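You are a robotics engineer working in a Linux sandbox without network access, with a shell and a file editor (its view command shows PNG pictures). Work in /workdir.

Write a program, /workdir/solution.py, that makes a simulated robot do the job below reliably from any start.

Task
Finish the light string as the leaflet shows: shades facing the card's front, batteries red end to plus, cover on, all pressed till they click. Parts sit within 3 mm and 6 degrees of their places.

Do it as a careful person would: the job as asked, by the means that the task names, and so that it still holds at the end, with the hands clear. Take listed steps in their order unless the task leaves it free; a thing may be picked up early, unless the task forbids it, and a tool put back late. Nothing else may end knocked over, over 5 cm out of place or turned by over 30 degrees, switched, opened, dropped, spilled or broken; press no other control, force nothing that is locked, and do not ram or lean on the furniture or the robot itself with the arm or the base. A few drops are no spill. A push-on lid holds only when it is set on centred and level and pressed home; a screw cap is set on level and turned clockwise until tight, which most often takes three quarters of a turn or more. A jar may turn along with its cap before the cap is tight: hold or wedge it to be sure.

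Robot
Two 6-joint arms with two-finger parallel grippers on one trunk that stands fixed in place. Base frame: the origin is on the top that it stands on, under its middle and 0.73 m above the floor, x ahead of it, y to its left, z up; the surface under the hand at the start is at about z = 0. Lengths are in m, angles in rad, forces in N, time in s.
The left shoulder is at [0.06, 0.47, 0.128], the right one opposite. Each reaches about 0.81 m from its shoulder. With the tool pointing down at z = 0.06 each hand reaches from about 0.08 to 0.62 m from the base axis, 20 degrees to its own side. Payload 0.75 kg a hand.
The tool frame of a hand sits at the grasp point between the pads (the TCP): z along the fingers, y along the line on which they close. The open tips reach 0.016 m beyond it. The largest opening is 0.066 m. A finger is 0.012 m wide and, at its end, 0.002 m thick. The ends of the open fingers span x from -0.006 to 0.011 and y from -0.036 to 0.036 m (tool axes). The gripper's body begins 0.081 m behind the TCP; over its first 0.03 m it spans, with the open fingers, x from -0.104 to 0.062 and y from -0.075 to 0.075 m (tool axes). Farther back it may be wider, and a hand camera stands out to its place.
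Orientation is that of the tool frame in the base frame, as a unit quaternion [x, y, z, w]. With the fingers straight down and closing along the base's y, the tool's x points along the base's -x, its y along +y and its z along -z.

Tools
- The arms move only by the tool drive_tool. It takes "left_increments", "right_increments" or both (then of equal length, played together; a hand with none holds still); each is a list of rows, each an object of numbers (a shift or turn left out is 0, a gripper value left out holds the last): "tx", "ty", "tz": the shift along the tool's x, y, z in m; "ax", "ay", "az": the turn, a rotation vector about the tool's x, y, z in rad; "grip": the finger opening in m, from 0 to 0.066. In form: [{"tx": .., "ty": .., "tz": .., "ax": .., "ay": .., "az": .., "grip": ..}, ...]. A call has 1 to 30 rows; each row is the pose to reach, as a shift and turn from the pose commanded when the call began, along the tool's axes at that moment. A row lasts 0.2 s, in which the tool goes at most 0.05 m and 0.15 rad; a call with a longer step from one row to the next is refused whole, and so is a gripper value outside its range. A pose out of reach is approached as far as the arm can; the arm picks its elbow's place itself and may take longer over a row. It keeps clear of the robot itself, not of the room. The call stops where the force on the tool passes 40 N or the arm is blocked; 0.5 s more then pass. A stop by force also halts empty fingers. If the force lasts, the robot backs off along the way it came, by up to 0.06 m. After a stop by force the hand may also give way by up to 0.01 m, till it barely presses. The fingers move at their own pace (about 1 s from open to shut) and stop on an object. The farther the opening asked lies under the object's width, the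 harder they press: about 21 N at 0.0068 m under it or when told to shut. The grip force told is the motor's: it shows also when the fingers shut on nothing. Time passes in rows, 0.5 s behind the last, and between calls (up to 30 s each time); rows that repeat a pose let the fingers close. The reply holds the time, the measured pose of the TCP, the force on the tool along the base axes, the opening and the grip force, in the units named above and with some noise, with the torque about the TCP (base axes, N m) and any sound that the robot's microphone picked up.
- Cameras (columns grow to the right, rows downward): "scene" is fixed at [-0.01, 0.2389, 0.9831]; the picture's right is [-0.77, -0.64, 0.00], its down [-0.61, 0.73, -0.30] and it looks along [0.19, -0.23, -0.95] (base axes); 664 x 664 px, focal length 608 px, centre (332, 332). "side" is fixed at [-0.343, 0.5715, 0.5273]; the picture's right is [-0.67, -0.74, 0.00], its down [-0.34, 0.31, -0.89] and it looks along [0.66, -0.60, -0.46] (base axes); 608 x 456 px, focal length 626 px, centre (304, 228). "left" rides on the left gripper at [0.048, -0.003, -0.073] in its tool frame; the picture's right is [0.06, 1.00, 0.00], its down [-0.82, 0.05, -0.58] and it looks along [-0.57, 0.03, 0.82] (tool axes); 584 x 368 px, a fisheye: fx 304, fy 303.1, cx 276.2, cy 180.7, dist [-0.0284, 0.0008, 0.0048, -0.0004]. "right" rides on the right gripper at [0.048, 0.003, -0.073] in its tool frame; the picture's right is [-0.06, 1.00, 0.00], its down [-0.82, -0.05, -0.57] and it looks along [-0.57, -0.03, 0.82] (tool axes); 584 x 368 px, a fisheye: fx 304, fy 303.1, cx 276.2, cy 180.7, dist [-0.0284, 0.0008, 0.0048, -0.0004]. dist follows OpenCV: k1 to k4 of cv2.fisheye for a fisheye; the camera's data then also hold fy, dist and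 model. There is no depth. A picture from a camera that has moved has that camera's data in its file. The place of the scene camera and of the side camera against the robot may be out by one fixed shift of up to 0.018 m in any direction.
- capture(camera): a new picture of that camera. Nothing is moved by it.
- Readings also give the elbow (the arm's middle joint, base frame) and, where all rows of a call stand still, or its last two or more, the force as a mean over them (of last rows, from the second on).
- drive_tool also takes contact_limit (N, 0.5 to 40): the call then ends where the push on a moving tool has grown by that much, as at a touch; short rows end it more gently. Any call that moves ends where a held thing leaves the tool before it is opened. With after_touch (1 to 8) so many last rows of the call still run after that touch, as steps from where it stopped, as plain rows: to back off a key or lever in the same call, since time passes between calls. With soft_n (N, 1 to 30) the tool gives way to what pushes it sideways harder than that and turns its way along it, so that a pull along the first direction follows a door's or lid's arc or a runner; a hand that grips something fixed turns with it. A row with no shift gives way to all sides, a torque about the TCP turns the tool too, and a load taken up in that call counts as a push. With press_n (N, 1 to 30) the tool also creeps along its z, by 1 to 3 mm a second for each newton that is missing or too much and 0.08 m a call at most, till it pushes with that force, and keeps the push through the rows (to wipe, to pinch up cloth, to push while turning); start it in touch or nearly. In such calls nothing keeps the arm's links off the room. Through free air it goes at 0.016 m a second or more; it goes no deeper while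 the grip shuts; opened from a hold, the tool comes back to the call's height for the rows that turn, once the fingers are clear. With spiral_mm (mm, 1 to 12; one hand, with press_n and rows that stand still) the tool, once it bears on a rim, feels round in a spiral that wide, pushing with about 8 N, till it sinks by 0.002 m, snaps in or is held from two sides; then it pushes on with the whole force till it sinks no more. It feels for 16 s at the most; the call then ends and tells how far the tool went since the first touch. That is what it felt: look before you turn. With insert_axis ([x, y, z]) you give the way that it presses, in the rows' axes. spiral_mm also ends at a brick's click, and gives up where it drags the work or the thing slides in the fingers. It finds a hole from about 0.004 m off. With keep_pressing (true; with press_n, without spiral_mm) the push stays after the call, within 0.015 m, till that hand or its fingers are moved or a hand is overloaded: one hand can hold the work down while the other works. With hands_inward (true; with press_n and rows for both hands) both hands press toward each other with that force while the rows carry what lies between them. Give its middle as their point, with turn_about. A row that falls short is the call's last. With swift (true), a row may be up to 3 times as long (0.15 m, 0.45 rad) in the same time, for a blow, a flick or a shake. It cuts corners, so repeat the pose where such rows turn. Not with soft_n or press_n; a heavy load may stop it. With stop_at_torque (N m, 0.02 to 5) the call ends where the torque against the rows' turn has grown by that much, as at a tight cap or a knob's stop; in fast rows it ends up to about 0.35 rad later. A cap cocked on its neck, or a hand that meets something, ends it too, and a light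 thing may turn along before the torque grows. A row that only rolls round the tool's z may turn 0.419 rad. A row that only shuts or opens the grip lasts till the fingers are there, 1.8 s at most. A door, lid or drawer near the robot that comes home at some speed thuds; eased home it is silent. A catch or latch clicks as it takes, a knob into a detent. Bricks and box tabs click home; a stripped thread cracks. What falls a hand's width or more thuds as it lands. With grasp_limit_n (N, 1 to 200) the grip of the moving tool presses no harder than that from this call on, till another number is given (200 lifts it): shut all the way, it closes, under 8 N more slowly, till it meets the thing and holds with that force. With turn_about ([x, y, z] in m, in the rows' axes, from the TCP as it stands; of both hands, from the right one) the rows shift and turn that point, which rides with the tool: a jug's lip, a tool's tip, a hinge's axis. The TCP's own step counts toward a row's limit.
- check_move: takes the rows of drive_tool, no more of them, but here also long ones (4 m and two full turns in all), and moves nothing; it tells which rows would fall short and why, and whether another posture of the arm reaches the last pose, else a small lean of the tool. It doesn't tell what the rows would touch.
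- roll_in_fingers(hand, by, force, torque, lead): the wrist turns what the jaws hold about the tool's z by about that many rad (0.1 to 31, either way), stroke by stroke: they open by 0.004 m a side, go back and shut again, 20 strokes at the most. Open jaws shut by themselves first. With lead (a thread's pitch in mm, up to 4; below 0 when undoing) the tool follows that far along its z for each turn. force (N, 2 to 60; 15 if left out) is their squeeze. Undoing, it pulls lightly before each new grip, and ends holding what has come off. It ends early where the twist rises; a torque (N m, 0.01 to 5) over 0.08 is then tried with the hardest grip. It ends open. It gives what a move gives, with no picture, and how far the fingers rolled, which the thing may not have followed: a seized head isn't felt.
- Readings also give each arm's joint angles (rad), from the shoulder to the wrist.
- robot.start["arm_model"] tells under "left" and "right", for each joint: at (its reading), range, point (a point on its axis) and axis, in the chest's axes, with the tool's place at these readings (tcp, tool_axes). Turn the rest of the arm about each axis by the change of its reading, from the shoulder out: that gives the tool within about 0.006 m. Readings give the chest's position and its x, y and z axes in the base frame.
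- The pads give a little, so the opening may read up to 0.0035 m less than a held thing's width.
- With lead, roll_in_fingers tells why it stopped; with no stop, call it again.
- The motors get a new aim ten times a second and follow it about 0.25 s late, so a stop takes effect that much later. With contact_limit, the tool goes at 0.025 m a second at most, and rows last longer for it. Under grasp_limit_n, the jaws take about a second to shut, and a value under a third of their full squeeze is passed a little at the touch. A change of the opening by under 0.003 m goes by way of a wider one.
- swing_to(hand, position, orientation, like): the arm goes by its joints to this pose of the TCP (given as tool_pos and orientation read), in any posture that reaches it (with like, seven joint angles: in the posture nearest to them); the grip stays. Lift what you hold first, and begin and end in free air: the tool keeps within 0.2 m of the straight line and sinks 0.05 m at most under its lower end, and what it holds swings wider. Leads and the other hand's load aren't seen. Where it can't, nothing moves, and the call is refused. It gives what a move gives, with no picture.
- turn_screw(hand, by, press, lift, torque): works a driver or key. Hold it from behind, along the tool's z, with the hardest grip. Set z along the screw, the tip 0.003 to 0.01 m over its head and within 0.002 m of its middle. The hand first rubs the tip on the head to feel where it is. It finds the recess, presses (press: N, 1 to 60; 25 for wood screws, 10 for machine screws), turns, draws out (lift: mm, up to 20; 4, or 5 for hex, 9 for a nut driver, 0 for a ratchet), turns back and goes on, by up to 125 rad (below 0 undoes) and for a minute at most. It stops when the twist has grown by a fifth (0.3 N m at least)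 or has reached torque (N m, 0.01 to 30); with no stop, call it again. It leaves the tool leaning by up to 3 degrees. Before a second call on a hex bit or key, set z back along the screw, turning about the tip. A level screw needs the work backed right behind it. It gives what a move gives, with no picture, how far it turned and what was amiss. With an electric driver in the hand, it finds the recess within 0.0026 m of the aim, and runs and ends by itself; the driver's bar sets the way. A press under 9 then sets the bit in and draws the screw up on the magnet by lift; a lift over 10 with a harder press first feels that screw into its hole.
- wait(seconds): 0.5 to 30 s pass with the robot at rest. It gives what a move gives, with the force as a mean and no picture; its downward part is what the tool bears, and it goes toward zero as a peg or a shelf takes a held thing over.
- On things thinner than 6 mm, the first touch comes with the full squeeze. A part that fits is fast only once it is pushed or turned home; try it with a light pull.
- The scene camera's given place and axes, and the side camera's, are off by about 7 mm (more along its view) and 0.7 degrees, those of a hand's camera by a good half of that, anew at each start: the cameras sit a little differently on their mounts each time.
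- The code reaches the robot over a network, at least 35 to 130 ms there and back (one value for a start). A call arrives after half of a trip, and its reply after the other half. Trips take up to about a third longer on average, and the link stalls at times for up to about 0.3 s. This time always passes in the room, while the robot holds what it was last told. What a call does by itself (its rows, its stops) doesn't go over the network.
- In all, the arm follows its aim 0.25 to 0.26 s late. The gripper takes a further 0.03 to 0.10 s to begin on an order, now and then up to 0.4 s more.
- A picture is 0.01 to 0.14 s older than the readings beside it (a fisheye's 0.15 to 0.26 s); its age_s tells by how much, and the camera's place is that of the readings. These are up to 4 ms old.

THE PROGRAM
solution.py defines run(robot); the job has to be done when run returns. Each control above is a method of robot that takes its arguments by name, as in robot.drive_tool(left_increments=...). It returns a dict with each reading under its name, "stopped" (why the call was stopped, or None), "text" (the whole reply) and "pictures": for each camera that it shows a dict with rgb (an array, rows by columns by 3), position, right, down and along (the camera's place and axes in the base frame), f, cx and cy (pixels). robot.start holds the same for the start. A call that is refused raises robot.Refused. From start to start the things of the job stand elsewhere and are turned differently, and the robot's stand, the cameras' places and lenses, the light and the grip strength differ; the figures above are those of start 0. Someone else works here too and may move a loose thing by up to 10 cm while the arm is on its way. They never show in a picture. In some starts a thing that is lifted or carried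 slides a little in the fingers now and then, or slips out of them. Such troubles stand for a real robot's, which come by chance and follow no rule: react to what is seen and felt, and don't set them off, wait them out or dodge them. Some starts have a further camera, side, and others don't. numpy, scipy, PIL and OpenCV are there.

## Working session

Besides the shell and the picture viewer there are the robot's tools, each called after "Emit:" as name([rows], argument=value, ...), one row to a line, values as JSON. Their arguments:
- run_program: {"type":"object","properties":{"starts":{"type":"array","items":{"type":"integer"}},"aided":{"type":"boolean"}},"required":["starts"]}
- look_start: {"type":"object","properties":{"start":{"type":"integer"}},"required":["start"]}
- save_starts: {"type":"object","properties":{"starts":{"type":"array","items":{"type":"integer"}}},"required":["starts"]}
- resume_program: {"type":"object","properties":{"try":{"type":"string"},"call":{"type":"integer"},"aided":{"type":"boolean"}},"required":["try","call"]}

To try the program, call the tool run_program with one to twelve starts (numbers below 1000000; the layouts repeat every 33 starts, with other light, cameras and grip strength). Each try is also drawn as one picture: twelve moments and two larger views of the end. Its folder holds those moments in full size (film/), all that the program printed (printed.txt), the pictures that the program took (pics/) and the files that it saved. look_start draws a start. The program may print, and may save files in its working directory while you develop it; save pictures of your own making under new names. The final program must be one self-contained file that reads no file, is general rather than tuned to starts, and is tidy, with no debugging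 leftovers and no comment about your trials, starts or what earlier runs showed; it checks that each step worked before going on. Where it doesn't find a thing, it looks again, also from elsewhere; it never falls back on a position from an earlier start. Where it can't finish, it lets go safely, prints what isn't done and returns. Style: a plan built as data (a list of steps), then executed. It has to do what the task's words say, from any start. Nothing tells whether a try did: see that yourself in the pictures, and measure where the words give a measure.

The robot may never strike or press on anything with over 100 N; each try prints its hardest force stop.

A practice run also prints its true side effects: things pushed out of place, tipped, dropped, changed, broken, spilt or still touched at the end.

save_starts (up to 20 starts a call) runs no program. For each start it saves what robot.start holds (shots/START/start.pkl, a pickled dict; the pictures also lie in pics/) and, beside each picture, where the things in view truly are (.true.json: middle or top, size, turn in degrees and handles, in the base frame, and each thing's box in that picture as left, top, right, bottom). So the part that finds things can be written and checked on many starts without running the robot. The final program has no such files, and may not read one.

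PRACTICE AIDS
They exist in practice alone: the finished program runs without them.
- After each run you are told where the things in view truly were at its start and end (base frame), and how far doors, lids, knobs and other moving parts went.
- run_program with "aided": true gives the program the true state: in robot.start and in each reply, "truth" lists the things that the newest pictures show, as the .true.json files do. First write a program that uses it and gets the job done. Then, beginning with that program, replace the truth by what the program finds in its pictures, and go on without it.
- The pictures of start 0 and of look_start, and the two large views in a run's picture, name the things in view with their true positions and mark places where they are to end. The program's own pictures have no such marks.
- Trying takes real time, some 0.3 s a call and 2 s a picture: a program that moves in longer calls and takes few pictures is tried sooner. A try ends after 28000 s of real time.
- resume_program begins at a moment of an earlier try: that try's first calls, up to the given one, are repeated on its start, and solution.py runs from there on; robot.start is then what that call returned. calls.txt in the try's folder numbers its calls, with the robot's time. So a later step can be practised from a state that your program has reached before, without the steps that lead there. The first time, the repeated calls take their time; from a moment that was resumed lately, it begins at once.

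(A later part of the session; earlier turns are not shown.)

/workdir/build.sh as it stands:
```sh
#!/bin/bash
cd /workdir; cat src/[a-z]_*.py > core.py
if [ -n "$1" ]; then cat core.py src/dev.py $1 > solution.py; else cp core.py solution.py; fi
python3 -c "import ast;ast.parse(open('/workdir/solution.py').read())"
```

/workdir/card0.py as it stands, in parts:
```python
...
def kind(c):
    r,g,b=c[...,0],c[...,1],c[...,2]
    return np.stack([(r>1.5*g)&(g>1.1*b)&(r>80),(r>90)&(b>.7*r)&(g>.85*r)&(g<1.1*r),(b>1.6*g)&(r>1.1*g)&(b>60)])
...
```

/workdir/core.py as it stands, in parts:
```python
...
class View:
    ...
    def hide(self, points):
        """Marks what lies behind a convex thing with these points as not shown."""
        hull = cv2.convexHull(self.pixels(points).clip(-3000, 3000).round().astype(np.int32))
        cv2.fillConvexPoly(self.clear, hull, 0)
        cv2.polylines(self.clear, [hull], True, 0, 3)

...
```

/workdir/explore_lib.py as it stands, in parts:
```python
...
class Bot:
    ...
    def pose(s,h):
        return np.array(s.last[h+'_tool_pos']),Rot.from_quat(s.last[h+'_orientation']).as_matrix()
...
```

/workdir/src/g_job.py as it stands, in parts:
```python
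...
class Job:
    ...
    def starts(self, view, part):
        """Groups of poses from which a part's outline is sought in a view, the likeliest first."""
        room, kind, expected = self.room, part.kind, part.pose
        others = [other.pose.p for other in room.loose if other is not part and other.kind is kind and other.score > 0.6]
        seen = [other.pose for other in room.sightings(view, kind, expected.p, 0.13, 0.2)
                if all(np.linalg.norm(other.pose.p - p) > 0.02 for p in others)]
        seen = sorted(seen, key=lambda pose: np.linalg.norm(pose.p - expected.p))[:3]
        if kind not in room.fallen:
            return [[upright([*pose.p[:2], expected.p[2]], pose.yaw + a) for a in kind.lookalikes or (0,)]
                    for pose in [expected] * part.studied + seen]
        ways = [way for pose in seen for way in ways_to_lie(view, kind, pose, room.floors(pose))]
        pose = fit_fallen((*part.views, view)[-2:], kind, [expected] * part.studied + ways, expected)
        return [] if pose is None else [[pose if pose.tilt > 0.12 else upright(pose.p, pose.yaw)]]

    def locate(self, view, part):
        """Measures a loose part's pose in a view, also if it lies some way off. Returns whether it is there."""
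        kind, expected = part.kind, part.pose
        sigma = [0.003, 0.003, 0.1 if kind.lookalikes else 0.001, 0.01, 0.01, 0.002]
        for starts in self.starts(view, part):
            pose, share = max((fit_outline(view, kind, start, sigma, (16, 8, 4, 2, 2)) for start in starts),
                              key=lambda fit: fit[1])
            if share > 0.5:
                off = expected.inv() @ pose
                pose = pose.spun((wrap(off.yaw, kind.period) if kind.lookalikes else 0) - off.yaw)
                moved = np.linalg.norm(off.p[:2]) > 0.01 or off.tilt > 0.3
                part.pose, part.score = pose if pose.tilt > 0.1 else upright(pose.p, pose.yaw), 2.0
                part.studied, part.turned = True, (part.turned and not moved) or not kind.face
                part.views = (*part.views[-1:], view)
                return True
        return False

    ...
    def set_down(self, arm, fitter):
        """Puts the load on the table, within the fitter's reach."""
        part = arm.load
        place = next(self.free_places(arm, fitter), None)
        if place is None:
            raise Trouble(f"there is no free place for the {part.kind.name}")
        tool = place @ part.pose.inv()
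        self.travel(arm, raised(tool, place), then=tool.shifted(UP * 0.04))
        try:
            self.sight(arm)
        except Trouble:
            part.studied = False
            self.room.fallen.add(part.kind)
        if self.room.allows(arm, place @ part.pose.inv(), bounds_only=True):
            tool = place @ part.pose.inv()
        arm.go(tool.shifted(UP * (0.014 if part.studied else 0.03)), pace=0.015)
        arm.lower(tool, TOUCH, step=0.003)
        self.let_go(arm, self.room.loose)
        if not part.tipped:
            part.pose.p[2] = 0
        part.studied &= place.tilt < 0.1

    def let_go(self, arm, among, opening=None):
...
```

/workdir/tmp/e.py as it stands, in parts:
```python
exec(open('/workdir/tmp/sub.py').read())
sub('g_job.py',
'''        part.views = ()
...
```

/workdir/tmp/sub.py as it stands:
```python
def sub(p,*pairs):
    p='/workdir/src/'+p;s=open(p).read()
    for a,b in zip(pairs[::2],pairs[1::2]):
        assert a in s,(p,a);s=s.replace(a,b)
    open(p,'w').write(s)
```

```bash
cd /workdir; cat src/e_parts.py
```

```text
# ---------------------------------------------------------------- the parts

LYING = 1.68  # the tilt of a shade that lies on its side
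TIPPED = 0.7  # the tilt beyond which a part does not fall back onto its underside


def lathe(profile, count=60):
    """Points on a body of revolution about z, from (radius, height) pairs in mm."""
    round_ = flat(np.arange(count) * 2 * np.pi / count)
    return np.vstack([r * round_ + z * UP for r, z in profile]) / 1000


def rod(radius, start, end):
    """Points on a cylinder that lies on the table along y, in mm."""
    return lathe([(radius, start), (radius, end)])[:, [0, 2, 1]] + UP * radius / 1000


def block(x, y, low, high):
    return np.array([[i * x, j * y, z] for i in (-1, 1) for j in (-1, 1) for z in (low, high)]) / 1000


@dataclass
class Edge:
    """Points on an edge of a part, with tests for the colours on its two sides."""
    points: np.ndarray
    tangents: np.ndarray
    outward: np.ndarray
    inside: object
    outside: object = None
    facing: tuple = (-1, 1)  # it counts where the cosine between outward and the way to the camera is in this range


def rim(x, y, z, outside, facing=(-1, 1)):
    """The edge round a level rectangle of the cover, in mm."""
    points, outward = rectangle((x, y), 2.0)
    return Edge((points + UP * z) / 1000, np.cross(UP, outward), outward, is_green, outside, facing)


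def band(radius, y, sense, inside, outside):
    """The upper part of a circle round the battery, in mm."""
    round_ = flat(np.linspace(0.8, np.pi - 0.8, 15))[:, [0, 2, 1]]
    outward = np.tile([0, sense, 0], (len(round_), 1))
    return Edge((radius * round_ + [0, y, 7]) / 1000, np.cross(round_, outward), outward, inside, outside)


def socket(colour):
    """The edge of the hole in a shade's underside."""
    round_ = flat(np.arange(30) * np.pi / 15)
    return Edge(0.0065 * round_, np.cross(UP, round_), -round_, colour)


def is_ghostly(c):
    """How much less yellow than the table around it each place of a view from above is, from 0 to 1."""
    plain = is_white(c) & (brightness(c) > 0.55 * np.percentile(brightness(c), 80))
    blue = np.log((c[..., 2] + 3) / (c[..., 1] + 3))
    plain &= abs(blue - np.median(blue[plain])) < 0.11 if plain.any() else False
    around = cv2.blur(blue * plain, (41, 41)) / (cv2.blur(plain.astype(np.float32), (41, 41)) + 1e-3)
    return plain * ((blue - around) / 0.04).clip(0, 1)


@dataclass(eq=False)
class Kind:
    """A kind of part. Its frame lies in the middle of its underside and is parallel to the card's once it is fitted."""
    name: str
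    count: int
    pieces: list  # convex pieces: points, and a colour test if their outline is sought
    marks: list  # patches seen from above: colour test, place along y, half length, half width (none if round)
    level: float  # the height of those patches
    period: float  # the turn after which it is as good as before; 0 if any turn is
    waist: float  # the height at which it is gripped
    depth: float  # the place of that grip along the tool's z
    widths: tuple  # its width there, in the grip for fitting it and across that
    side: float = 0.0  # the hand's yaw against the part in the grip for fitting it
    leeway: tuple = (0.0,)  # the turns from that grip with which it can still be fitted
    grips: tuple = (0.0,)  # the turns from that grip with which it can be lifted
    rolls: tuple = (0.0,)  # the sideways leans of the hand that make no difference to that grip
    lookalikes: tuple = ()  # the turns at which its patches look the same, unless they are round
    underside: list = ()  # its patches when it has tipped over, if they are others
    profile: list = ()  # (radius, height) in mm of a shade's body
    face: list = ()  # dark ovals on the -x side: bearing and half width in degrees, height and half height in mm
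    seams: list = ()  # edges that are not on the pieces' outlines
    faint: bool = False  # whether it stands out little from the table
    glossy: bool = False  # whether sheen makes it look narrower than it is
    rest: float = 0.0  # the height of the rack in which it comes

    def __post_init__(self):
        self.cloud = np.vstack([points for points, _ in self.pieces])
        self.extent = abs(self.cloud).max(0)

    def width(self, yaw):
        """Its width between fingers that are turned by yaw from the grip for fitting it."""
        return np.dot(self.widths, np.abs([np.cos(yaw), np.sin(yaw)])) if self.lookalikes else self.widths[0]

    def squared(self, yaw):
        """What becomes of that turn as the fingers shut, and turn flat sides to lie against them."""
        return yaw - wrap(yaw, np.pi) if self.lookalikes and abs(np.sin(yaw)) < 0.9 else yaw

    def grasp(self, yaw=0.0, pitch=0.0, roll=0.0):
        """The tool's pose in the part's frame; with no turns it is the grip for fitting the part.

        A leaning hand grips a low part higher by as much as its lowest corner dips.
        """
        dip = 0.005 * abs(np.sin(pitch)) + 0.016 * abs(np.sin(roll)) - (TIP_Z - self.depth) * (1 - np.cos(pitch))
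        tool = hanging(UP * (self.waist + (0 if self.profile else dip)), self.side + yaw, pitch, roll)
        return tool.shifted(-tool.R @ [PAD_X, 0, self.depth])

    def hides(self, points, eye):
        """Which of these points a shade's body hides from the eye, all in its own frame."""
        if not self.profile:
            return np.zeros(len(points), bool)
        radii, heights = np.array(self.profile).T / 1000
        way = points[:, None] + unit(eye - points)[:, None] * np.arange(0.003, 0.04, 0.002)[:, None]
        return (np.linalg.norm(way[..., :2], axis=-1) < np.interp(way[..., 2], heights, radii, 0, 0) - 0.0015).any(1)

    def resting(self, R, point):
        """Its pose when it is turned by R and rests on a floor, with its waist over this point of the floor."""
        return Pose(R, point - (R @ UP) * self.waist * [1, 1, 0] - UP * (self.cloud @ R[2]).min())


PUMPKIN_BODY = [(11.8, 0.3), (14.7, 2.3), (17.9, 6.3), (19.5, 10.4), (20, 15.9), (19.5, 21.9), (17.9, 26.5), (15.9, 29.6),
                (13.7, 31.8), (10, 33)]
GHOST_BODY = [(17.9, 0), (16.4, 8), (15.7, 20), (15, 32), (14.4, 35), (13.2, 37.7), (11.5, 40.2), (9.4, 42.3), (5, 44)]
CAULDRON_BODY = [(12.8, 0), (15.3, 2), (17.3, 5.5), (18.7, 10), (19, 15), (18.6, 29), (18.4, 30.5)]
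FACED = dict(period=2 * np.pi, leeway=np.radians([0, 15, -15, 30, -30]), grips=np.radians(np.arange(0, 360, 15)))

PUMPKIN = Kind("pumpkin", 2, [(lathe(PUMPKIN_BODY), is_orange), (lathe([(2.8, 31.7), (2.6, 38.8)]), is_green)],
               [(is_orange, 0, 0.018, None)], level=0.018, waist=0.017, depth=0.006, widths=(0.040, 0.040),
               profile=PUMPKIN_BODY, seams=[socket(is_orange)],
               face=[(-26, 10, 21, 3), (26, 10, 21, 3), (0, 30, 9, 2)], **FACED)
GHOST = Kind("ghost", 2, [(lathe(GHOST_BODY), is_white)],
             [(is_ghostly, 0, 0.013, None)], level=0.031, waist=0.022, depth=0.006, widths=(0.032, 0.032),
             profile=GHOST_BODY, seams=[socket(is_white)], faint=True,
             face=[(-20, 8, 29, 3), (20, 8, 29, 3), (0, 9, 20, 3)], **FACED)
CAULDRON = Kind("cauldron", 2, [(lathe(CAULDRON_BODY), is_purple), (lathe([(14.7, 30), (14.7, 30.8)]), is_lime)],
                [(is_lime, 0, 0.014, None)], level=0.031, period=0, waist=0.017, depth=0.006, widths=(0.038, 0.038),
                profile=CAULDRON_BODY, seams=[socket(is_purple)], underside=[(is_purple, 0, 0.018, None)])
BATTERY = Kind("battery", 2, [(rod(7, -10.4, 25), is_blue), (rod(7, -24, -10.4), is_red)],
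               [(is_blue, 0.007, 0.017, 0.006), (is_red, -0.018, 0.006, 0.006)], level=0.011, period=2 * np.pi,
               waist=0.007, depth=0.0098, widths=(0.014, 0.05), side=-np.pi / 2, leeway=(0, np.pi), grips=(0, np.pi),
               rolls=(0, 0.1, -0.1, 0.2, -0.2), lookalikes=(0,), rest=0.004, glossy=True,
               seams=[band(6.3, 25, 1, is_blue, unless(is_blue)), band(7, -10.4, -1, is_blue, is_red),
                      band(6.8, -23.8, -1, is_red, unless(is_red))])
COVER = Kind("cover", 1, [(block(29.5, 31.5, 0, 9), None), (block(5, 16, 20.9, 21), None)],
             [(is_green, 0, 0.030, 0.029)], level=0.008, period=np.pi, waist=0.016, depth=0.0105, widths=(0.010, 0.032),
             side=-np.pi / 2, grips=np.radians([0, 90, 15, -15, 30, -30, 45, -45]), lookalikes=(0, np.pi / 2),
             seams=[rim(29.5, 31.5, 9, None, (-1, 0.3)), rim(29.5, 31.5, 9, is_green, (0.3, 1)),
                    rim(29.5, 31.5, 0, unless(is_green), (0.3, 1)), rim(5, 16, 9, is_green, (0.2, 1)),
                    rim(4.7, 15.7, 20.8, is_green)])
KINDS = (PUMPKIN, GHOST, CAULDRON, BATTERY, COVER)


def spot(view, kind, marks, middle, half, cell=0.002):
    """What has these marks of a kind of part in a square of the table: (score from 0 to 1, pose), best first."""
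    points, colour, seen = view.from_above([middle[0], middle[1], kind.level], half, cell)
    ticks = np.arange(-28, 29) * cell
    x, y = np.meshgrid(ticks, ticks, indexing="ij")
    layers = [(mark[0](colour) * seen).astype(np.float32) for mark in marks]
    yaws = [0.0] if marks[0][3] is None else np.arange(0, kind.period, np.pi / 24)
    responses = np.ones((len(yaws),) + seen.shape, np.float32)
    for response, yaw in zip(responses, yaws):
        across, along = x * np.cos(yaw) + y * np.sin(yaw), y * np.cos(yaw) - x * np.sin(yaw)
        for layer, (_, place, length, width) in zip(layers, marks):
            out = (np.hypot(x, y) - length if width is None
                   else np.maximum(abs(along - place) - length, abs(across) - width))
            inner, band = out < 0, (out > 0.004) & (out < 0.014)
            np.minimum(response, cv2.filter2D(layer, -1, inner / inner.sum() - 1.5 * band / band.sum()), out=response)
    best = responses.max(0)
    peaks = np.argwhere((best == cv2.dilate(best, np.ones((13, 13), np.uint8))) & (best > 0.2))
    found = []
    for i, j in sorted(peaks, key=lambda ij: -best[tuple(ij)]):
        pose = upright([*points[i, j, :2], kind.rest], yaws[responses[:, i, j].argmax()])
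        if all(np.linalg.norm(pose.p - other.p) > 0.02 for _, other in found):
            found.append((float(best[i, j]), pose))
    return found


def outline(view, cloud, pose):
    """Points on a convex piece's outline in the part's frame, with tangents and outward directions."""
    eye, middle = pose.inv() @ view.pose.p, cloud.mean(0)
    axes = np.linalg.svd((middle - eye)[None])[2]
    seen = (cloud - eye) @ axes.T
    seen = seen[:, 1:] / abs(seen[:, :1])
    hull = cv2.convexHull((seen * 1000).astype(np.float32), returnPoints=False)[:, 0]
    hull = np.r_[hull, hull[0]]
    run = np.r_[0, np.cumsum(np.linalg.norm(np.diff(seen[hull], axis=0), axis=1))]
    at = np.linspace(0, run[-1], int(np.clip(run[-1] * view.f[0] / 3, 24, 120)), endpoint=False)
    before, points, after = (np.stack([np.interp(at + d, run[:-1], c, period=run[-1]) for c in cloud[hull[:-1]].T], 1)
                             for d in (-0.003, 0, 0.003))
    return points, unit(after - before), unit(points - middle)


def edges_shown(view, kind, pose):
    """The edges of a part that a camera can see: the outlines of its pieces, and its seams."""
    eye = pose.inv() @ view.pose.p
    for cloud, test in kind.pieces:
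        if test:
            points, tangents, outward = outline(view, cloud, pose)
            sides = (abs(tangents[:, 1]) > 0.95) & (np.arange(len(points)) % 2 == 0)
            yield Edge(points, tangents, outward, test), sides if kind.glossy else ~kind.hides(points, eye), kind.glossy
    for edge in kind.seams:
        facing = (edge.outward * unit(eye - edge.points)).sum(1)
        yield edge, (facing >= edge.facing[0]) & (facing < edge.facing[1]) & ~kind.hides(edge.points, eye), False


def fit_outline(view, kind, guess, sigma, reaches):
    """Fits a part's pose to its edges. Returns it with the share of the edges in view that was found."""
    pose = guess
    for reach in reaches:
        matches, in_view = [], 0
        for edge, used, blurred in edges_shown(view, kind, pose):
            u, n = view.normals(pose @ edge.points, edge.tangents @ pose.R.T, edge.outward @ pose.R.T)
            found, w = view.edges(u, n, reach + 2 * blurred, tint, 4 if kind.faint else 6, edge.inside, edge.outside)
            matches.append([column[used & (w > 0)] for column in (edge.points, found, n, np.full(len(u), blurred))])
            in_view += (used & view.shows(u + 3 * n) & view.shows(u - 3 * n)).sum()
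        points, found, n, blurred = (np.concatenate(column) for column in zip(*matches))
        if len(points) < 10:
            return guess, 0.0

        def residuals(at):
            e = ((view.pixels(at @ points) - found) * n).sum(1)
            return np.where(blurred, 0.4 * (e - e @ blurred / max(blurred.sum(), 1)), e)

        pose, e, _ = refine(pose, residuals, guess, sigma, max(reach / 4, 1.0), 3)
    return pose, (abs(e) < 1.2).sum() / max(in_view, 30)


def ways_to_lie(view, kind, seen, floors):
    """Poses in which a fallen part may lie on these floors, where a view shows its marks at the seen pose."""
    if kind.profile:
        ways = [(turn([0, tilt, 0]), 0) for tilt in ((0, np.pi) if kind.underside else (0,))]
        ways += product([turn(UP * a) @ turn([0, LYING, 0]) for a in np.arange(12) * np.pi / 6], (0, -0.009, 0.009))
    else:
        leans = [0 * UP, *(0.35 * flat(seen.yaw + np.arange(4) * np.pi / 2))]
        ways = [(turn(lean) @ seen.spun(a).R, 0) for lean in leans for a in kind.lookalikes]
    pixel = view.pixels([*seen.p[:2], kind.level])
    for floor, (R, along) in product(floors, ways):
        pose = kind.resting(R, UP * floor)
        middle = pose @ (UP * (min(kind.waist, kind.level) + along))
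        yield pose.shifted(view.on_level(pixel, middle[2]) - middle)


def fit_fallen(views, kind, starts, expected):
    """The best fit to the views, the newest last, from all these starts; upright and near the expected pose count more."""
    sigma = [0.04, 0.04, 0.2, 0.01, 0.01, 0.001] if kind.profile else [0.2, 0.2, 0.2, 0.01, 0.01, 0.008]
    best, most = None, 0.45
    for start in starts:
        pose, share = fit_outline(views[-1], kind, start, sigma, (16, 8, 4, 2, 2))
        if share > 0.45:
            score = 0.05 * (pose.tilt < 0.3) - 1.5 * max(np.linalg.norm(pose.p - expected.p) - 0.04, 0)
            for view in views:
                pose, share = fit_outline(view, kind, pose, sigma, (12, 6, 3, 2))
                score += share / len(views)
            if score > most:
                best, most = pose, score
    return best


def unwrap(view, kind, pose):
    """A shade's side by height and degree from its -x side: heights in mm, darkness, and how squarely it is seen."""
    radii, heights = np.array(kind.profile).T
    z = np.arange(4, heights.max() - 3, 0.5)
    r = np.interp(z, heights, radii)
    round_ = -flat(np.radians(np.arange(360)))
    points = pose @ ((r[:, None, None] * round_ + z[:, None, None] * UP) / 1000)
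    normals = unit(round_ - np.gradient(r, z)[:, None, None] * UP) @ pose.R.T
    at = view.pixels(points)
    weight = ((normals * unit(view.pose.p - points)).sum(-1) - 0.12).clip(0, 0.4) * view.shows(at)
    light = view.sample(at)[..., 0] + 5
    plain = cv2.morphologyEx(light, cv2.MORPH_CLOSE, np.ones((21, 31), np.uint8))
    return z, ((0.85 - light / plain) / 0.3).clip(0, 1), weight


def find_face(view, kind, pose):
    """Turns a shade's pose about its axis to match the face. Returns it with how much of a face shows, from 0 to 1."""
    z, dark, weight = unwrap(view, kind, pose)
    bearing = wrap(np.arange(360), 360)
    face = np.any([np.hypot((bearing - b) / db, (z[:, None] - h) / dh) < 1 for b, db, h, dh in kind.face], 0)
    face = cv2.GaussianBlur(face.astype(np.float32), (1, 0), 0, sigmaY=2)

    def overlap(a, b):
        return np.fft.irfft(np.fft.rfft(a) * np.fft.rfft(b).conj()).sum(0)

    gain = overlap(2 * weight * dark, face) - overlap(weight, face ** 2)
    best = gain.argmax()
    near = np.arange(best - 6, best + 7)
    top = (gain[near % 360] - 0.85 * gain[best]).clip(0) + 1e-9
    return pose.spun(np.radians(top @ near / top.sum())), gain[best] / overlap(weight, face ** 2).max()
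```

```bash
cd /workdir; cat src/f_room.py src/h_plan.py src/dev.py exp/lose.py exp/none.py; cat tmp/t.sh tmp/sub.py tmp/loc.py
```

```text
# ---------------------------------------------------------------- the room

LEAN = 0.47  # of the leaflet
SHEET = np.array([[0, 1, 0], [np.sin(LEAN), 0, np.cos(LEAN)]])  # its directions: to the left and up
LEAFLET_INK = [(y, 0.193) for y in (0.15, 0.05, -0.05, -0.15)] + [(0.155, 0.04), (0.055, 0.04), (-0.05, 0.07), (-0.15, 0.068)]
LEAFLET_BLANK = [(y, v) for y in (0.15, 0.05, -0.05, -0.15) for v in (0.16, 0.228, 0.105)] + [(-0.05, 0.035), (-0.15, 0.035)]
TABLE_END = 0.615  # from the card's middle to the right; a wall may stand there


def match_leaflet(view, card):
    """The middle of the leaflet's lower edge, from where it is printed and where blank, and how well that matches."""
    light = brightness(view.rgb)
    ink = (light < 0.75 * cv2.morphologyEx(light, cv2.MORPH_CLOSE, np.ones((41, 41), np.uint8))).astype(np.float32)
    strokes = [np.array([(y + d, v) for y, v in marks for d in (-0.032, -0.016, 0, 0.016, 0.032)]) @ SHEET
               for marks in (LEAFLET_INK, LEAFLET_BLANK)]
    places = np.mgrid[0.07:0.3:0.004, -0.25:0.25:0.008, 0:1].reshape(3, -1).T + card.p * [1, 1, 0]
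    best = (0.0, upright(places[0] * [1, 0, 0]))
    for yaw in np.radians(np.arange(-24, 25, 2)):
        inked, blank = (view.sample(view.pixels(places[:, None] + s @ turn(UP * yaw).T), ink).mean(1) for s in strokes)
        score = inked - 1.5 * blank
        if score.max() > best[0]:
            best = (score.max(), upright(places[score.argmax()], yaw))
    return best[::-1]


def finger_points(width):
    """Points on the outside of the fingers, in the tool frame."""
    return np.array([[x, side * (width / 2 + y), TIP_Z - back] for back in np.arange(0, 0.061, 0.01) for side in (-1, 1)
                     for x in (-0.0016 - 0.168 * back, 0.0081 + 0.238 * back) for y in (0, 0.0021 + 0.305 * back)])


def body_points():
    """Points on the outside of the gripper's body, in the tool frame."""
    corners = np.array([[-0.104, 0.03], [-0.04, 0.075], [0.025, 0.075], [0.065, 0.03]])
    corners = np.vstack([corners, corners[::-1] * [1, -1]])
    ring = np.vstack([a + s * (b - a) for a, b in zip(corners, np.roll(corners, -1, 0)) for s in (0, 0.25, 0.5, 0.75)])
    return np.vstack([np.c_[ring, np.full(len(ring), z)] for z in (-0.075, -0.115)])


BODY = body_points()


@dataclass(eq=False)
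class Part:
    kind: Kind
    pose: Pose
    score: float = 1.0  # how sure it is that this is such a part
    studied: bool = False  # whether a hand camera has measured its place
    turned: bool = False  # whether it is known which way it is turned
    clicked: bool = False
    views: tuple = ()  # the last views of it where it lies

    @property
    def tipped(self):
        return self.pose.tilt > TIPPED and bool(self.kind.profile)

    def lies_at(self, seat):
        off = seat.inv() @ self.pose
        askew = abs(wrap(off.yaw, self.kind.period)) if self.kind.lookalikes else 0
        return np.linalg.norm(off.p[:2]) < 0.003 and off.p[2] < 0.008 and max(off.tilt, askew) < 0.13

    def solid(self):
        x, y, top = self.kind.extent
        if self.tipped:
            middle = self.pose @ (UP * top / 2)
            return upright(middle), (0, 0), np.hypot(x, top / 2), middle[2] + x
        top += self.pose.p[2] + y * np.sin(self.pose.tilt)
        return (self.pose, (0, 0), x, top) if self.kind.profile else (self.pose, (x, y), 0, top)


class Room:
    """What is known of the table: the card, the leaflet, the parts, and how near a hand would come to them."""

    def __init__(self, card, leaflet):
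        self.card, self.leaflet = card, leaflet
        self.loose, self.fitted, self.mistaken = [], [], []
        self.fallen = set()  # the kinds of which a part may lie anywhere, and any way up
        self.holder = (card, (0.077, 0.207), 0, CARD_TOP + 0.002)
        mast = upright([0, 0, 0])
        self.fixtures = [self.holder, (card @ upright(BOX), (0.0265, 0.0285), 0, CARD_TOP + 0.017),
                         (mast, (0, 0), 0.05, 0.07), (mast, (0, 0), 0.025, 1.0)]
        self.fixtures += [(card @ upright(bulb), (0, 0), 0.006, CARD_TOP + 0.027) for bulb in BULBS]

    @staticmethod
    def gaps(points, solid):
        """Distances from an upright solid, given by pose, half sizes, rounding and the height of its top."""
        pose, half, radius, top = solid
        x = abs((points - pose.p) @ turn(UP * pose.yaw))[:, :2] - half
        side, over = np.linalg.norm(x.clip(0), axis=1) + x.max(1).clip(None, 0) - radius, points[:, 2] - top
        return np.where((side > 0) & (over > 0), np.hypot(side, over), np.maximum(side, over))

    def bounds(self, points):
        """Distances from the leaflet and the table's end."""
        x, y, z = (self.leaflet.inv() @ points).T
        leaflet = np.max([z * np.sin(LEAN) - x * np.cos(LEAN), abs(y) - 0.21, z - 0.265, x - 0.2], 0) - 0.005
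        return np.minimum(leaflet, points[:, 1] - self.card.p[1] + TABLE_END)

    def solids(self, arm, but=None):
        base = [(upright(arm.foot), (0, 0), radius, top) for radius, top in ((0.11, 0.02), (0.08, 0.06), (0.055, 0.25))]
        return self.fixtures + base + [part.solid() for part in self.loose + self.fitted if part is not but]

    def clearance(self, arm, q, width, but=None, bounds_only=False):
        """How near the hand, its load and the elbow come to anything at these joint readings; below 0 if they can't."""
        if q is None:
            return -1.0
        tool = arm.true(arm.chain(q)[0], q)
        if np.linalg.norm((tool @ [0, 0, -0.12] - arm.foot)[:2]) < 0.125:
            return -1.0
        body = tool @ BODY
        points = np.vstack([body, tool @ finger_points(width)])
        if arm.load and not bounds_only:
            points = np.vstack([points, tool @ arm.load.pose @ arm.load.kind.cloud[::7]])
        bearing = arm.sense * q[0]
        elbow = arm.foot + 0.4 * UP + (0.3 * np.sin(q[1]) - 0.018) * flat(bearing)
        least = self.bounds(np.vstack([points, elbow + 0.04 * flat(bearing + np.array([-1, 1]) * np.pi / 2)])).min()
        least = min(least, body[:, 2].min())
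        if bounds_only:
            return least
        return min(least, *(self.gaps(points, solid).min() for solid in self.solids(arm, but)))

    def allows(self, arm, tool, width=OPEN, margin=0.008, **options):
        return self.clearance(arm, arm.joints_for(tool), width, **options) > margin

    def sightings(self, view, kind, middle, half, least):
        """Parts of this kind that a view seems to show in a square of the table; on the card only after a fall."""
        fallen = kind in self.fallen
        spots = spot(view, kind, kind.marks, middle, half)
        if fallen and kind.underside:
            spots += spot(view, kind, kind.underside, middle, half)
        return [Part(kind, pose, score) for score, pose in spots
                if score > least and self.bounds(pose.p[None])[0] > -0.02 and pose.p[1] < self.card.p[1] + TABLE_END
                and (fallen or (pose.p[0] > -0.01 and self.from_holder(pose) > -0.005))]

    def from_holder(self, pose):
        """The level distance from the card's holder; below 0 over it."""
        return self.gaps(pose.p[None] * [1, 1, 0], self.holder)[0]

    def floors(self, pose):
        """The heights on which a fallen part may rest there."""
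        return (0.0,) if self.from_holder(pose) > 0.035 else (0.0, CARD_TOP, 2 * CARD_TOP)

    def count(self, kind):
        return sum(part.kind is kind for part in self.loose + self.fitted)

    def lacks(self, kind):
        """Whether a part of this kind has to be sought: no loose one is known, or a fallen one isn't."""
        return all(part.kind is not kind for part in self.loose) or (kind in self.fallen and self.count(kind) < kind.count)

    def take_stock(self, view, middle, half):
        """Adds the parts that a view shows and that aren't known yet."""
        view.hide(self.leaflet @ (np.mgrid[-0.22:0.23:0.04, 0:0.31:0.03].reshape(2, -1).T @ SHEET))
        for part in self.fitted:
            view.hide(part.pose @ part.kind.cloud)
        seen = [part for kind in KINDS for part in self.sightings(view, kind, middle, half, 0.45)]
        for part in sorted(seen, key=lambda part: -part.score):
            missing = self.count(part.kind) < part.kind.count
            taken = self.loose + [other for other in self.mistaken if other.kind is part.kind]
            if missing and all(np.linalg.norm((other.pose.p - part.pose.p)[:2]) > 0.025 for other in taken):
                self.loose.append(part)

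    def routes(self, arm, goal, width):
        """Joint readings along clear ways to the goal: straight, or by way of a free place to turn."""
        need = min(0.012, *(self.clearance(arm, q, width) - 0.002 for q in (arm.q, goal)))
        ways = [[]]
        for bearing, radius, height in product(arm.sense * np.array([(arm.q[0] + goal[0]) / 2, arm.q[0], goal[0]]),
                                               (0.3, 0.24, 0.38), (0.14,)):
            ways.append(hanging(arm.foot + radius * flat(bearing) + height * UP, bearing))
        for way in ways:
            stops = [arm.q, goal]
            if way:
                hub = arm.joints_for(way)
                if hub is None:
                    continue
                stops[1:1] = [np.r_[hub[:5], q[5]] for q in stops]
            legs = [arm.path(a, b) for a, b in zip(stops, stops[1:])]
            if all(legs) and all(self.clearance(arm, q, width) > need for leg in legs for q in leg):
                yield [arm.q] + [q for leg in legs for q in leg[1:]]


# ---------------------------------------------------------------- the plan

@dataclass
class Way:
    """How a kind of part is fitted. Heights count from where it sits in the end."""
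    survey: tuple  # a shift from there to where the hand's camera sees enough of the card
    aim: tuple  # a shift from there to where it goes in most easily
    hover: float  # the height from which it is lowered step by step
    entered: float  # the height under which it has found its way
    force: float  # the most with which the grip pushes it
    push: float = 0.0  # the most with which the fingertips then press on it, if they do
    opening: float = 0.0  # how far the fingers open as they let go, if there is little room


ONTO_BULB = Way((0.025, 0, 0), (-0.0007, 0, 0), hover=0.030, entered=0.0105, force=14)
INTO_BOX = Way((0, -0.03, 0), (0, -0.0007, 0), hover=0.021, entered=0.008, force=5, push=16, opening=0.022)
ONTO_BOX = Way((0, -0.03, 0), (-0.0005, -0.0005, 0), hover=0.014, entered=0.004, force=8, push=22)

PLAN = [
    ("find the card and the parts", Job.survey, ()),
    *((f"fit a {kind.name} on bulb {k + 1}", Job.fit, (kind, BULBS[k] + UP * 0.004, ONTO_BULB))
      for first, kind in enumerate((PUMPKIN, GHOST, CAULDRON)) for k in (first, first + 3)),
    ("fit the rear battery", Job.fit, (BATTERY, BOX + [0.015, 0, 0.0025], INTO_BOX)),
    ("fit the front battery", Job.fit, (BATTERY, BOX + [-0.015, 0, 0.0025], INTO_BOX)),
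    ("fit the cover", Job.fit, (COVER, BOX + UP * 0.0105, ONTO_BOX)),
]
ATTEMPTS = 4


def attempt(job, name, action, arguments=()):
    """Runs one action and tells whether it worked."""
    try:
        action(job, *arguments)
        return True
    except (Trouble, job.robot.Refused) as trouble:
        print(f"{name}: {trouble}")
        return False


def run(robot):
    job = Job(robot)
    steps = list(PLAN)
    while steps:
        for _ in range(ATTEMPTS):
            if attempt(job, *steps[0]):
                print("done:", steps.pop(0)[0])
                break
            any(attempt(job, "make the hands free", Job.recover) for _ in range(ATTEMPTS))
        else:
            break
    attempt(job, "take the hands away", Job.stand_clear)
    for name, _, _ in steps:
        print("NOT DONE:", name)


# ======== dev harness
import pickle as _pk, traceback as _tb, time as _time, sys as _sys
np.set_printoptions(suppress=True, linewidth=170, precision=1)
class Rec:
    def __init__(s, robot):
        s._r=robot; s.start=robot.start; s.Refused=robot.Refused; s.log=[('start',{},robot.start)]; s.notes=[]; s.lines=[]
    def say(s,*a):
        s.lines.append(f'[{len(s.log)-1}] '+' '.join(map(str,a)))
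    def __getattr__(s,k):
        def f(**kw):
            r=getattr(s._r,k)(**kw); s.log.append((k,kw,r))
            if k!='capture' and k!='check_move':
                ex=[x for x in r['text'].split('\n') if not x.startswith(('left_','right_','chest','clock','left joints','right joints','stops so far'))]
                if ex: s.say('   ',ex)
            return r
        return f
    def save(s):
        for k,kw,r in s.log:
            for p in r.get('pictures',{}).values():
                if isinstance(p.get('rgb'),np.ndarray): p['png']=cv2.imencode('.png',p.pop('rgb'))[1]
        _pk.dump((s.log,s.notes),open('log.pkl','wb'))
        open('trace.txt','w').write('\n'.join(s.lines)+'\n')
_R=None
def _P(p): return (p.R.copy(),p.p.copy())
def _s(p): return f'{p.p*1000} yaw {np.degrees(wrap(p.yaw)):.1f}'+(f' TILT {np.degrees(p.tilt):.0f}' if p.tilt>.05 else '')
def _hook(owner,name,after=None,before=None):
    g=globals(); f=g[name] if owner is None else getattr(owner,name)
    def w(*a,**k):
        c=before(*a,**k) if before else None
        r=f(*a,**k)
        if after: after(c,r,*a,**k)
        return r
    if owner is None: g[name]=w
    else: setattr(owner,name,w)
def _caller(): return _sys._getframe(3).f_code.co_name.replace('<genexpr>','locate')
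def _look(c,v,arm):
    v.call=len(_R.log)-1; v.arm=arm.name
_hook(Arm,'look',_look)
def _fo(c,r,view,kind,guess,*a):
    if _caller()=='fit_fallen': return
    _R.notes.append(dict(t='fit',call=getattr(view,'call',None),arm=getattr(view,'arm',None),kind=kind.name,cam=_P(view.pose),guess=_P(guess),pose=_P(r[0]),share=r[1],by=_caller(),clear=np.packbits(view.clear>0)))
    if _caller() not in ('measure_load','locate'): _R.say('   fit',_caller(),kind.name,'share %.2f'%r[1],'moved',r[0].minus(guess)*1000,'at',r[0].p*1000)
def _nf(): return len(_R.notes)
def _shares(c): return [n['share'] for n in _R.notes[c:] if n['t']=='fit'] or [0]
_hook(Job,'measure_load',lambda c,r,job,arm,v:_R.say('   load',arm.load.kind.name,'n',len(_shares(c[0])),'share %.2f'%max(_shares(c[0])),'moved',arm.load.pose.minus(c[1])*1000,'at',arm.load.pose.p*1000),lambda job,arm,v:(_nf(),arm.load.pose))
_hook(Job,'locate',lambda c,r,job,v,part:_R.say('   locate',r,part.kind.name,'share %.2f'%max(_shares(c[0])),'moved',part.pose.minus(c[1])[2:]*1000,'at',_s(part.pose)),lambda job,v,part:(_nf(),part.pose))
_hook(None,'fit_outline',_fo)
def _ff(c,r,view,kind,pose):
    _R.notes.append(dict(t='face',call=getattr(view,'call',None),arm=getattr(view,'arm',None),kind=kind.name,cam=_P(view.pose),pose=_P(r[0]),shown=r[1],clear=np.packbits(view.clear>0)))
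    _R.say('   face shown %.2f'%r[1],'turn %.1f'%np.degrees(rotvec(pose.R.T@r[0].R)[2]),'yaw %.1f'%np.degrees(wrap(r[0].yaw)))
_hook(None,'find_face',_ff)
def _tc(c,r,view,card,*a):
    _R.notes.append(dict(t='card',call=getattr(view,'call',len(_R.log)-1),arm=getattr(view,'arm',None),cam=_P(r[0]),prior=_P(view.pose),card=_P(card),count=r[1],info=r[2]))
    _R.say('   card',r[1],r[0].minus(view.pose)*1000)
_hook(None,'track_card',_tc)
_hook(None,'match_leaflet',lambda c,r,*a:_R.say('leaflet',_s(r[0]),'%.2f'%r[1]))
_hook(Arm,'find_fingers',lambda c,r,arm,v:_R.say('fingers',arm.name,r,arm.lens.minus(arm.nominal)*1000))
_hook(Room,'take_stock',lambda c,r,room,*a:_R.say('stock',[(p.kind.name[:3],round(p.score,2),(p.pose.p[:2]*1000).round().tolist()) for p in room.loose]))
def _low_b(arm,goal,*a,**k): return len(_R.log)
def _low(c,r,arm,goal,*a,**k):
    rows=[x[2] for x in _R.log[c:]]
    _R.say('  lower',r[0],'left %.1f'%(r[1]*1000),'miss',(goal@[0,0,TIP_Z]-arm.true()@[0,0,TIP_Z])*1000,'z',np.array([x[arm.name+'_tool_pos'][2] for x in rows])[-9:]*1000,'Fz',np.array([x[arm.name+'_force'][2] for x in rows]))
_hook(Arm,'lower',_low,_low_b)
_hook(Arm,'grip',lambda c,r,arm,w:_R.say('  grip',w,'->',arm.width,'tool',arm.true().p*1000,'Fz',arm.force[2]))
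_hook(Job,'let_go',lambda c,r,*a,**k:_R.say('  let go',_s(r.pose)))
for _n in ('study','pick','set_down','set_on','press','adjust','search','give_up','recover','park_'):
    if hasattr(Job,_n): _hook(Job,_n,before=(lambda n:lambda job,*a,**k:_R.say(n.upper(),*[x.name if hasattr(x,'name') else x.kind.name+' '+_s(x.pose) if isinstance(x,Part) else _s(x) if isinstance(x,Pose) else np.degrees(x) if isinstance(x,list) else '' for x in a]))(_n))
_hook(Job,'inspect',lambda c,r,*a:_R.say('INSPECT',r*1000))
_run=run
_print=print
def print(*a):
    _R.say('##',*a)
    if not str(a[0]).startswith('done'): _print(f'[{len(_R.log)-1}]',*a)
def run(robot):
    global _R
    _R=Rec(robot); t=_time.process_time()
    try: _run(_R)
    except Exception: _print(_tb.format_exc()[-1500:])
    finally:
        _print('calls',len(_R.log),'pics',sum(k=='capture' for k,_,_ in _R.log),'cpu %.0f'%(_time.process_time()-t)); _R.save()
_rng=np.random.default_rng()
_due={k:int(_rng.integers(2,42)) for k in KINDS}
_drive=Arm.drive
def _lossy(arm,aims,grip=None,touching=False):
    k=arm.load and arm.load.kind
    if k in _due and grip is None and not touching:
        if _due[k]<=len(aims):
            _drive(arm,aims[:max(_due.pop(k),1)]);p=arm.true().p
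            _drive(arm,[arm.aim],min(arm.width+.007,OPEN),True);_drive(arm,[arm.aim],0,True)
            raise Trouble(f'FORCED drop at {(p*1000).round()}')
        _due[k]-=len(aims)
    return _drive(arm,aims,grip,touching)
Arm.drive=_lossy
PLAN[1:7]=PLAN[1:7:2]

t () 
{ 
    awk -v a=$2 -v b=$3 '{n=substr($1,2)+0; if(n>=a&&n<=b)print}' runs/$1/trace.txt | grep -v "  card" | cut -c1-${4:-230}
}
def sub(p,*pairs):
    p='/workdir/src/'+p;s=open(p).read()
    for a,b in zip(pairs[::2],pairs[1::2]):
        assert a in s,(p,a);s=s.replace(a,b)
    open(p,'w').write(s)
# loc.py RUN a b : shows the last locate fit of each picture between calls a and b
import sys
RUN,a,b=sys.argv[1],int(sys.argv[2]),int(sys.argv[3])
exec(open('/workdir/tmp/resid.py').read())
K={k.name:k for k in KINDS}
log,notes=load(glob.glob('/workdir/runs/'+RUN)[0]);D={}
for n in notes:
    if n['t']=='fit' and n['call'] and a<=n['call']<=b and (n['call'] not in D or n['share']>D[n['call']]['share']): D[n['call']]=n
ims=[]
for c in range(a,b+1):
    if log[c][0]!='capture': continue
    if c in D:
        n=D[c];v=nview(log,n);k=K[n['kind']];p=Pose(*n['pose'])
        im=draw(v,v.pixels(np.vstack([p@e.points[u] for e,u,_ in edges_shown(v,k,p)])),1);lab=f"{c} {n['by']} {n['share']:.2f}"
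    else: im=cv2.resize(list(log[c][2]['pictures'].values())[0]['rgb'],None,fx=1,fy=1);lab=str(c)
    if im.shape[0]>400: im=cv2.resize(im,(368,368))
    im=np.ascontiguousarray(im);cv2.putText(im,lab,(4,16),0,.5,(255,255,0),1);ims.append(im)
sheet(ims,3)
```

```bash
cd /workdir; cat > tmp/e1.py <<'E'
exec(open('/workdir/tmp/sub.py').read())
sub('g_job.py',
'''        part.studied &= place.tilt < 0.1
''','''        if place.tilt > 0.1:
            part.studied = False
''',
'''        room, kind, expected = self.room, part.kind, part.pose
        others = [other.pose.p for other in room.loose if other is not part and other.kind is kind and other.score > 0.6]
''','''        room, kind, expected = self.room, part.kind, part.pose
        known = [expected] if part.studied else []
        others = [other.pose.p for other in room.loose if other is not part and other.kind is kind and other.score > 0.6]
''',
'''                    for pose in [expected] * part.studied + seen]''','''                    for pose in known + seen]''',
'''kind, [expected] * part.studied + ways, expected)''','''kind, known + ways, expected)''',
'''        sigma = [0.003, 0.003, 0.1 if kind.lookalikes else 0.001, 0.01, 0.01, 0.002]
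''','''        sigma = [0.003, 0.003, 0.1 if kind.lookalikes else 0.001, 0.01, 0.01, 0.002]
        for other in self.room.fitted:
            if other.kind is kind:
                view.hide(other.pose @ kind.cloud)
''')
E
python3 tmp/e1.py; ./build.sh; . tmp/t.sh; t 019_start26 80 135; cat tmp/resid.py | head -40; cat tmp/strayfit.py
```

```text
[80]    locate True ghost share 0.90 moved [ 0.  -0.3  0.3 -1.8] at [385.4 258.2   0.5] yaw 179.0
[90]   lower False left -0.1 miss [ 0.  -0.1  0.1] z [32.1 29.  26.7] Fz [1.4 2.7 1.7]
[92]   grip 0 -> 0.0318 tool [381.5 258.7  28.6] Fz -0.1
[93] SET_ON left [289.1  97.1  16. ] yaw 0.4 
[97] ## fit a ghost on bulb 2: FORCED drop at [357. 196. 101.]
[97] RECOVER
[99] SEARCH ghost
[102] stock [('pum', 0.97, [378.0, -251.0]), ('cov', 0.96, [190.0, -409.0]), ('bat', 0.91, [322.0, -297.0]), ('bat', 0.85, [282.0, -297.0]), ('cau', 0.84, [156.0, 307.0]), ('cau', 0.83, [172.0, 223.0]), ('gho', 0.81, [100.0, -197.
[102] STUDY left ghost [475.9 258.9   0. ] yaw 0.0
[105]    locate True ghost share 0.61 moved [ 4.7 19.9 -5.7 13.7] at [495.8 253.2  13.7] yaw -10.2 TILT 98
[108]    locate True ghost share 0.79 moved [-79.6   4.9   0.2  -6.6] at [500.7 253.4   7.1] yaw -15.2 TILT 101
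[109] PICK ghost [500.7 253.4   7.1] yaw -15.2 TILT 101 left [500.7 253.4   7.1] yaw -15.2 TILT 101 [345. -54.   0.]
[113]    locate True ghost share 0.52 moved [-250.5   48.    22.2   10.9] at [548.7 275.6  18. ] yaw 46.7 TILT 100
[114] STUDY left ghost [548.7 275.6  18. ] yaw 46.7 TILT 100
[117]    locate True ghost share 0.64 moved [-15.9 -21.   63.4   0.1] at [527.7 339.   18.2] yaw 79.5 TILT 100
[117] ## fit a ghost on bulb 2: the ghost cannot be gripped where it is
[117] RECOVER
[119] STUDY left ghost [527.7 339.   18.2] yaw 79.5 TILT 100
[122]    locate True ghost share 0.67 moved [-211.3   21.2   -6.8   -1.6] at [548.9 332.2  16.6] yaw 76.9 TILT 89
[122] ## fit a ghost on bulb 2: the ghost cannot be gripped where it is
[122] RECOVER
[124] STUDY left ghost [548.9 332.2  16.6] yaw 76.9 TILT 89
[127]    locate True ghost share 0.63 moved [-15.2   0.4  -0.4   0.6] at [549.3 331.8  17.2] yaw 76.7 TILT 88
[127] ## fit a ghost on bulb 2: the ghost cannot be gripped where it is
[127] RECOVER
[131] ## NOT DONE: fit a ghost on bulb 2
[131] ## NOT DONE: fit a cauldron on bulb 3
[131] ## NOT DONE: fit the rear battery
[131] ## NOT DONE: fit the front battery
[131] ## NOT DONE: fit the cover
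exec(open('/workdir/tmp/refit.py').read())
def show2(v,k,p,label,sc=3,half=200,reach=3):
    im=cv2.resize((255*(v.rgb/255)**.7).astype(np.uint8),None,fx=sc,fy=sc,interpolation=cv2.INTER_CUBIC)
    for edge,used,bl in edges_shown(v,k,p):
        u,n=v.normals(p@edge.points,edge.tangents@p.R.T,edge.outward@p.R.T)
        f,w=v.edges(u,n,reach,tint,4 if k.faint else 6,edge.inside,edge.outside)
        vis=used&v.shows(u+3*n)&v.shows(u-3*n);e=((u-f)*n).sum(1)
        draw(v,u[vis&(w>0)&(abs(e)<1.2)],sc,(0,255,0),im);draw(v,u[vis&(w>0)&(abs(e)>=1.2)],sc,(255,255,0),im);draw(v,u[vis&(w==0)],sc,(255,0,255),im)
    u=(v.pixels(p@k.cloud.mean(0))*sc).astype(int).clip(0,[584*sc,368*sc])
    im=np.pad(im,((half,half),(half,half),(0,0)))[u[1]:u[1]+2*half,u[0]:u[0]+2*half].copy()
    cv2.putText(im,label,(4,16),0,.5,(255,255,0),1);return im
def finals(run,kind,by='measure_load'):
    log,notes=load(glob.glob('/workdir/runs/'+run)[0]);D={}
    for n in notes:
        if n['t']=='fit' and n['by']==by and n['kind']==kind and (n['call'] not in D or n['share']>D[n['call']]['share']+.1): D[n['call']]=n
    return [(n,nview(log,n)) for n in D.values()]
exec(open('/workdir/tmp/stray1.py').read())
import time
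K={k.name:k for k in KINDS}
job=Job(Fake(start(20)))
i=0;ims=[]
while i<len(S):
    js=[j for j in (i,i+1) if j<len(S) and np.allclose(S[j][1]['p'],S[i][1]['p'])];n=S[i][1];k=K[n['kind']];i=js[-1]+1
    for order in (js,js[::-1])[:len(js)]:
        room=job.room=Room(Pose(*n['card']),Pose(*n['leaflet']));room.fallen={k};t=time.time()
        c=room.sightings(sv(js[0]),k,n['p'],.05,.45)
        if not c: print(js,k.name,'not in scene');break
        part=min(c,key=lambda p:np.linalg.norm(p.pose.p-n['p']));room.loose=[part];o=''
        for j in order:
            v=hv(j);ok=job.locate(v,part)
            o+=' | %d t%3.0f b%4.0f %s'%(ok,np.degrees(part.pose.tilt),np.degrees(heading(part.pose.R[:,2]) if k.profile else part.pose.yaw),((part.pose@(UP*k.extent[2]/2)-n['p'])*1000).round())
        print(order,k.name[:5],n['truth']['tilt'],'%.2f'%max(p.score for p in c),o,'%.0fs'%(time.time()-t))
```

```bash
cd /workdir; cat tmp/util.py; cat tmp/replay.py; ls runs | tail -30
```

```text
import sys; sys.path.insert(0,'/workdir')
from core import *
import pickle,json,glob
np.set_printoptions(suppress=True,linewidth=170,precision=2)
class Fake:
    class Refused(Exception): pass
    def __init__(s,st): s.start=st
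def start(i): return pickle.load(open(f'/workdir/shots/{i}/start.pkl','rb'))
def pic(f):
    d=json.load(open(f[:-4]+'.json'));d['rgb']=cv2.imread(f)[...,::-1];return d
def load(run):
    log,notes=pickle.load(open(run+'/log.pkl','rb'))
    for k,kw,r in log:
        for p in r.get('pictures',{}).values():
            if 'png' in p: p['rgb']=cv2.imdecode(p.pop('png'),1)
    return log,notes
def draw(v,pts,sc=2,col=(0,255,255),im=None,box=None):
    if im is None: im=cv2.resize(v.rgb.clip(0,255).astype(np.uint8),None,fx=sc,fy=sc,interpolation=cv2.INTER_CUBIC)
    for u in np.reshape(pts,(-1,2)):
        if np.isfinite(u).all() and abs(u).max()<3000: cv2.circle(im,tuple(((u+.5)*sc*16-8).astype(int).tolist()),14,col,-1,cv2.LINE_AA,4)
    return im
def sheet(ims,n,f='/workdir/tmp/a.png'):
    h=max(i.shape[0] for i in ims);w=max(i.shape[1] for i in ims);r=(len(ims)+n-1)//n
    S=np.zeros((r*h,n*w,3),np.uint8)
    for k,im in enumerate(ims): S[k//n*h:k//n*h+im.shape[0],k%n*w:k%n*w+im.shape[1]]=im
    cv2.imwrite(f,S[...,::-1])
def things(i):
    out=[]
    for f in sorted(glob.glob(f'/workdir/shots/{i}/pics/*.true.json')):
        for t in json.load(open(f))['things']:
            if not any(o['name']==t['name'] and np.allclose(o['centre'],t['centre'],atol=.004) for o in out): out.append(t)
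    return out
def named(i,n): return [t for t in things(i) if n in t['name']]
# replay(run,N): runs that run's own solution.py on its logged replies up to call N; returns (module dict, job, frames)
exec(open('/workdir/tmp/util.py').read())
import types
class Stop(BaseException): pass
def replay(run,N):
    run=glob.glob(f'/workdir/runs/{run}')[0];log,_=load(run)
    m=types.ModuleType('sol');sys.modules['sol']=m
    exec(open(run+'/solution.py').read().split('# ======== dev harness')[0],m.__dict__)
    m.print=lambda *a:None
    class R:
        Refused=Fake.Refused;start=log[0][2];i=0;free=False
        def __getattr__(s,k):
            def f(**kw):
                if s.free: return {'text':'ok'}
                s.i+=1
                if s.i>N: raise Stop
                assert log[s.i][0]==k,(s.i,k,log[s.i][0]);return log[s.i][2]
            return f
    r=R()
    try: m.run(r)
    except Stop:
        tb=sys.exc_info()[2];fr={}
        while tb: fr[tb.tb_frame.f_code.co_name]=tb.tb_frame.f_locals;tb=tb.tb_next
    r.free=True
    return m,fr['run']['job'],fr,log
014_start5
014_start6
014_start7
014_start8
014_start9
015_start19
015_start3
015_start6
015_start7
015_start9
016_start14
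016_start15
016_start16
016_start17
016_start18
016_start5
017_start20
017_start21
017_start22
017_start23
018_start20
018_start21
018_start22
018_start23
019_start24
019_start25
019_start26
019_start27
019_start28
019_start29
```

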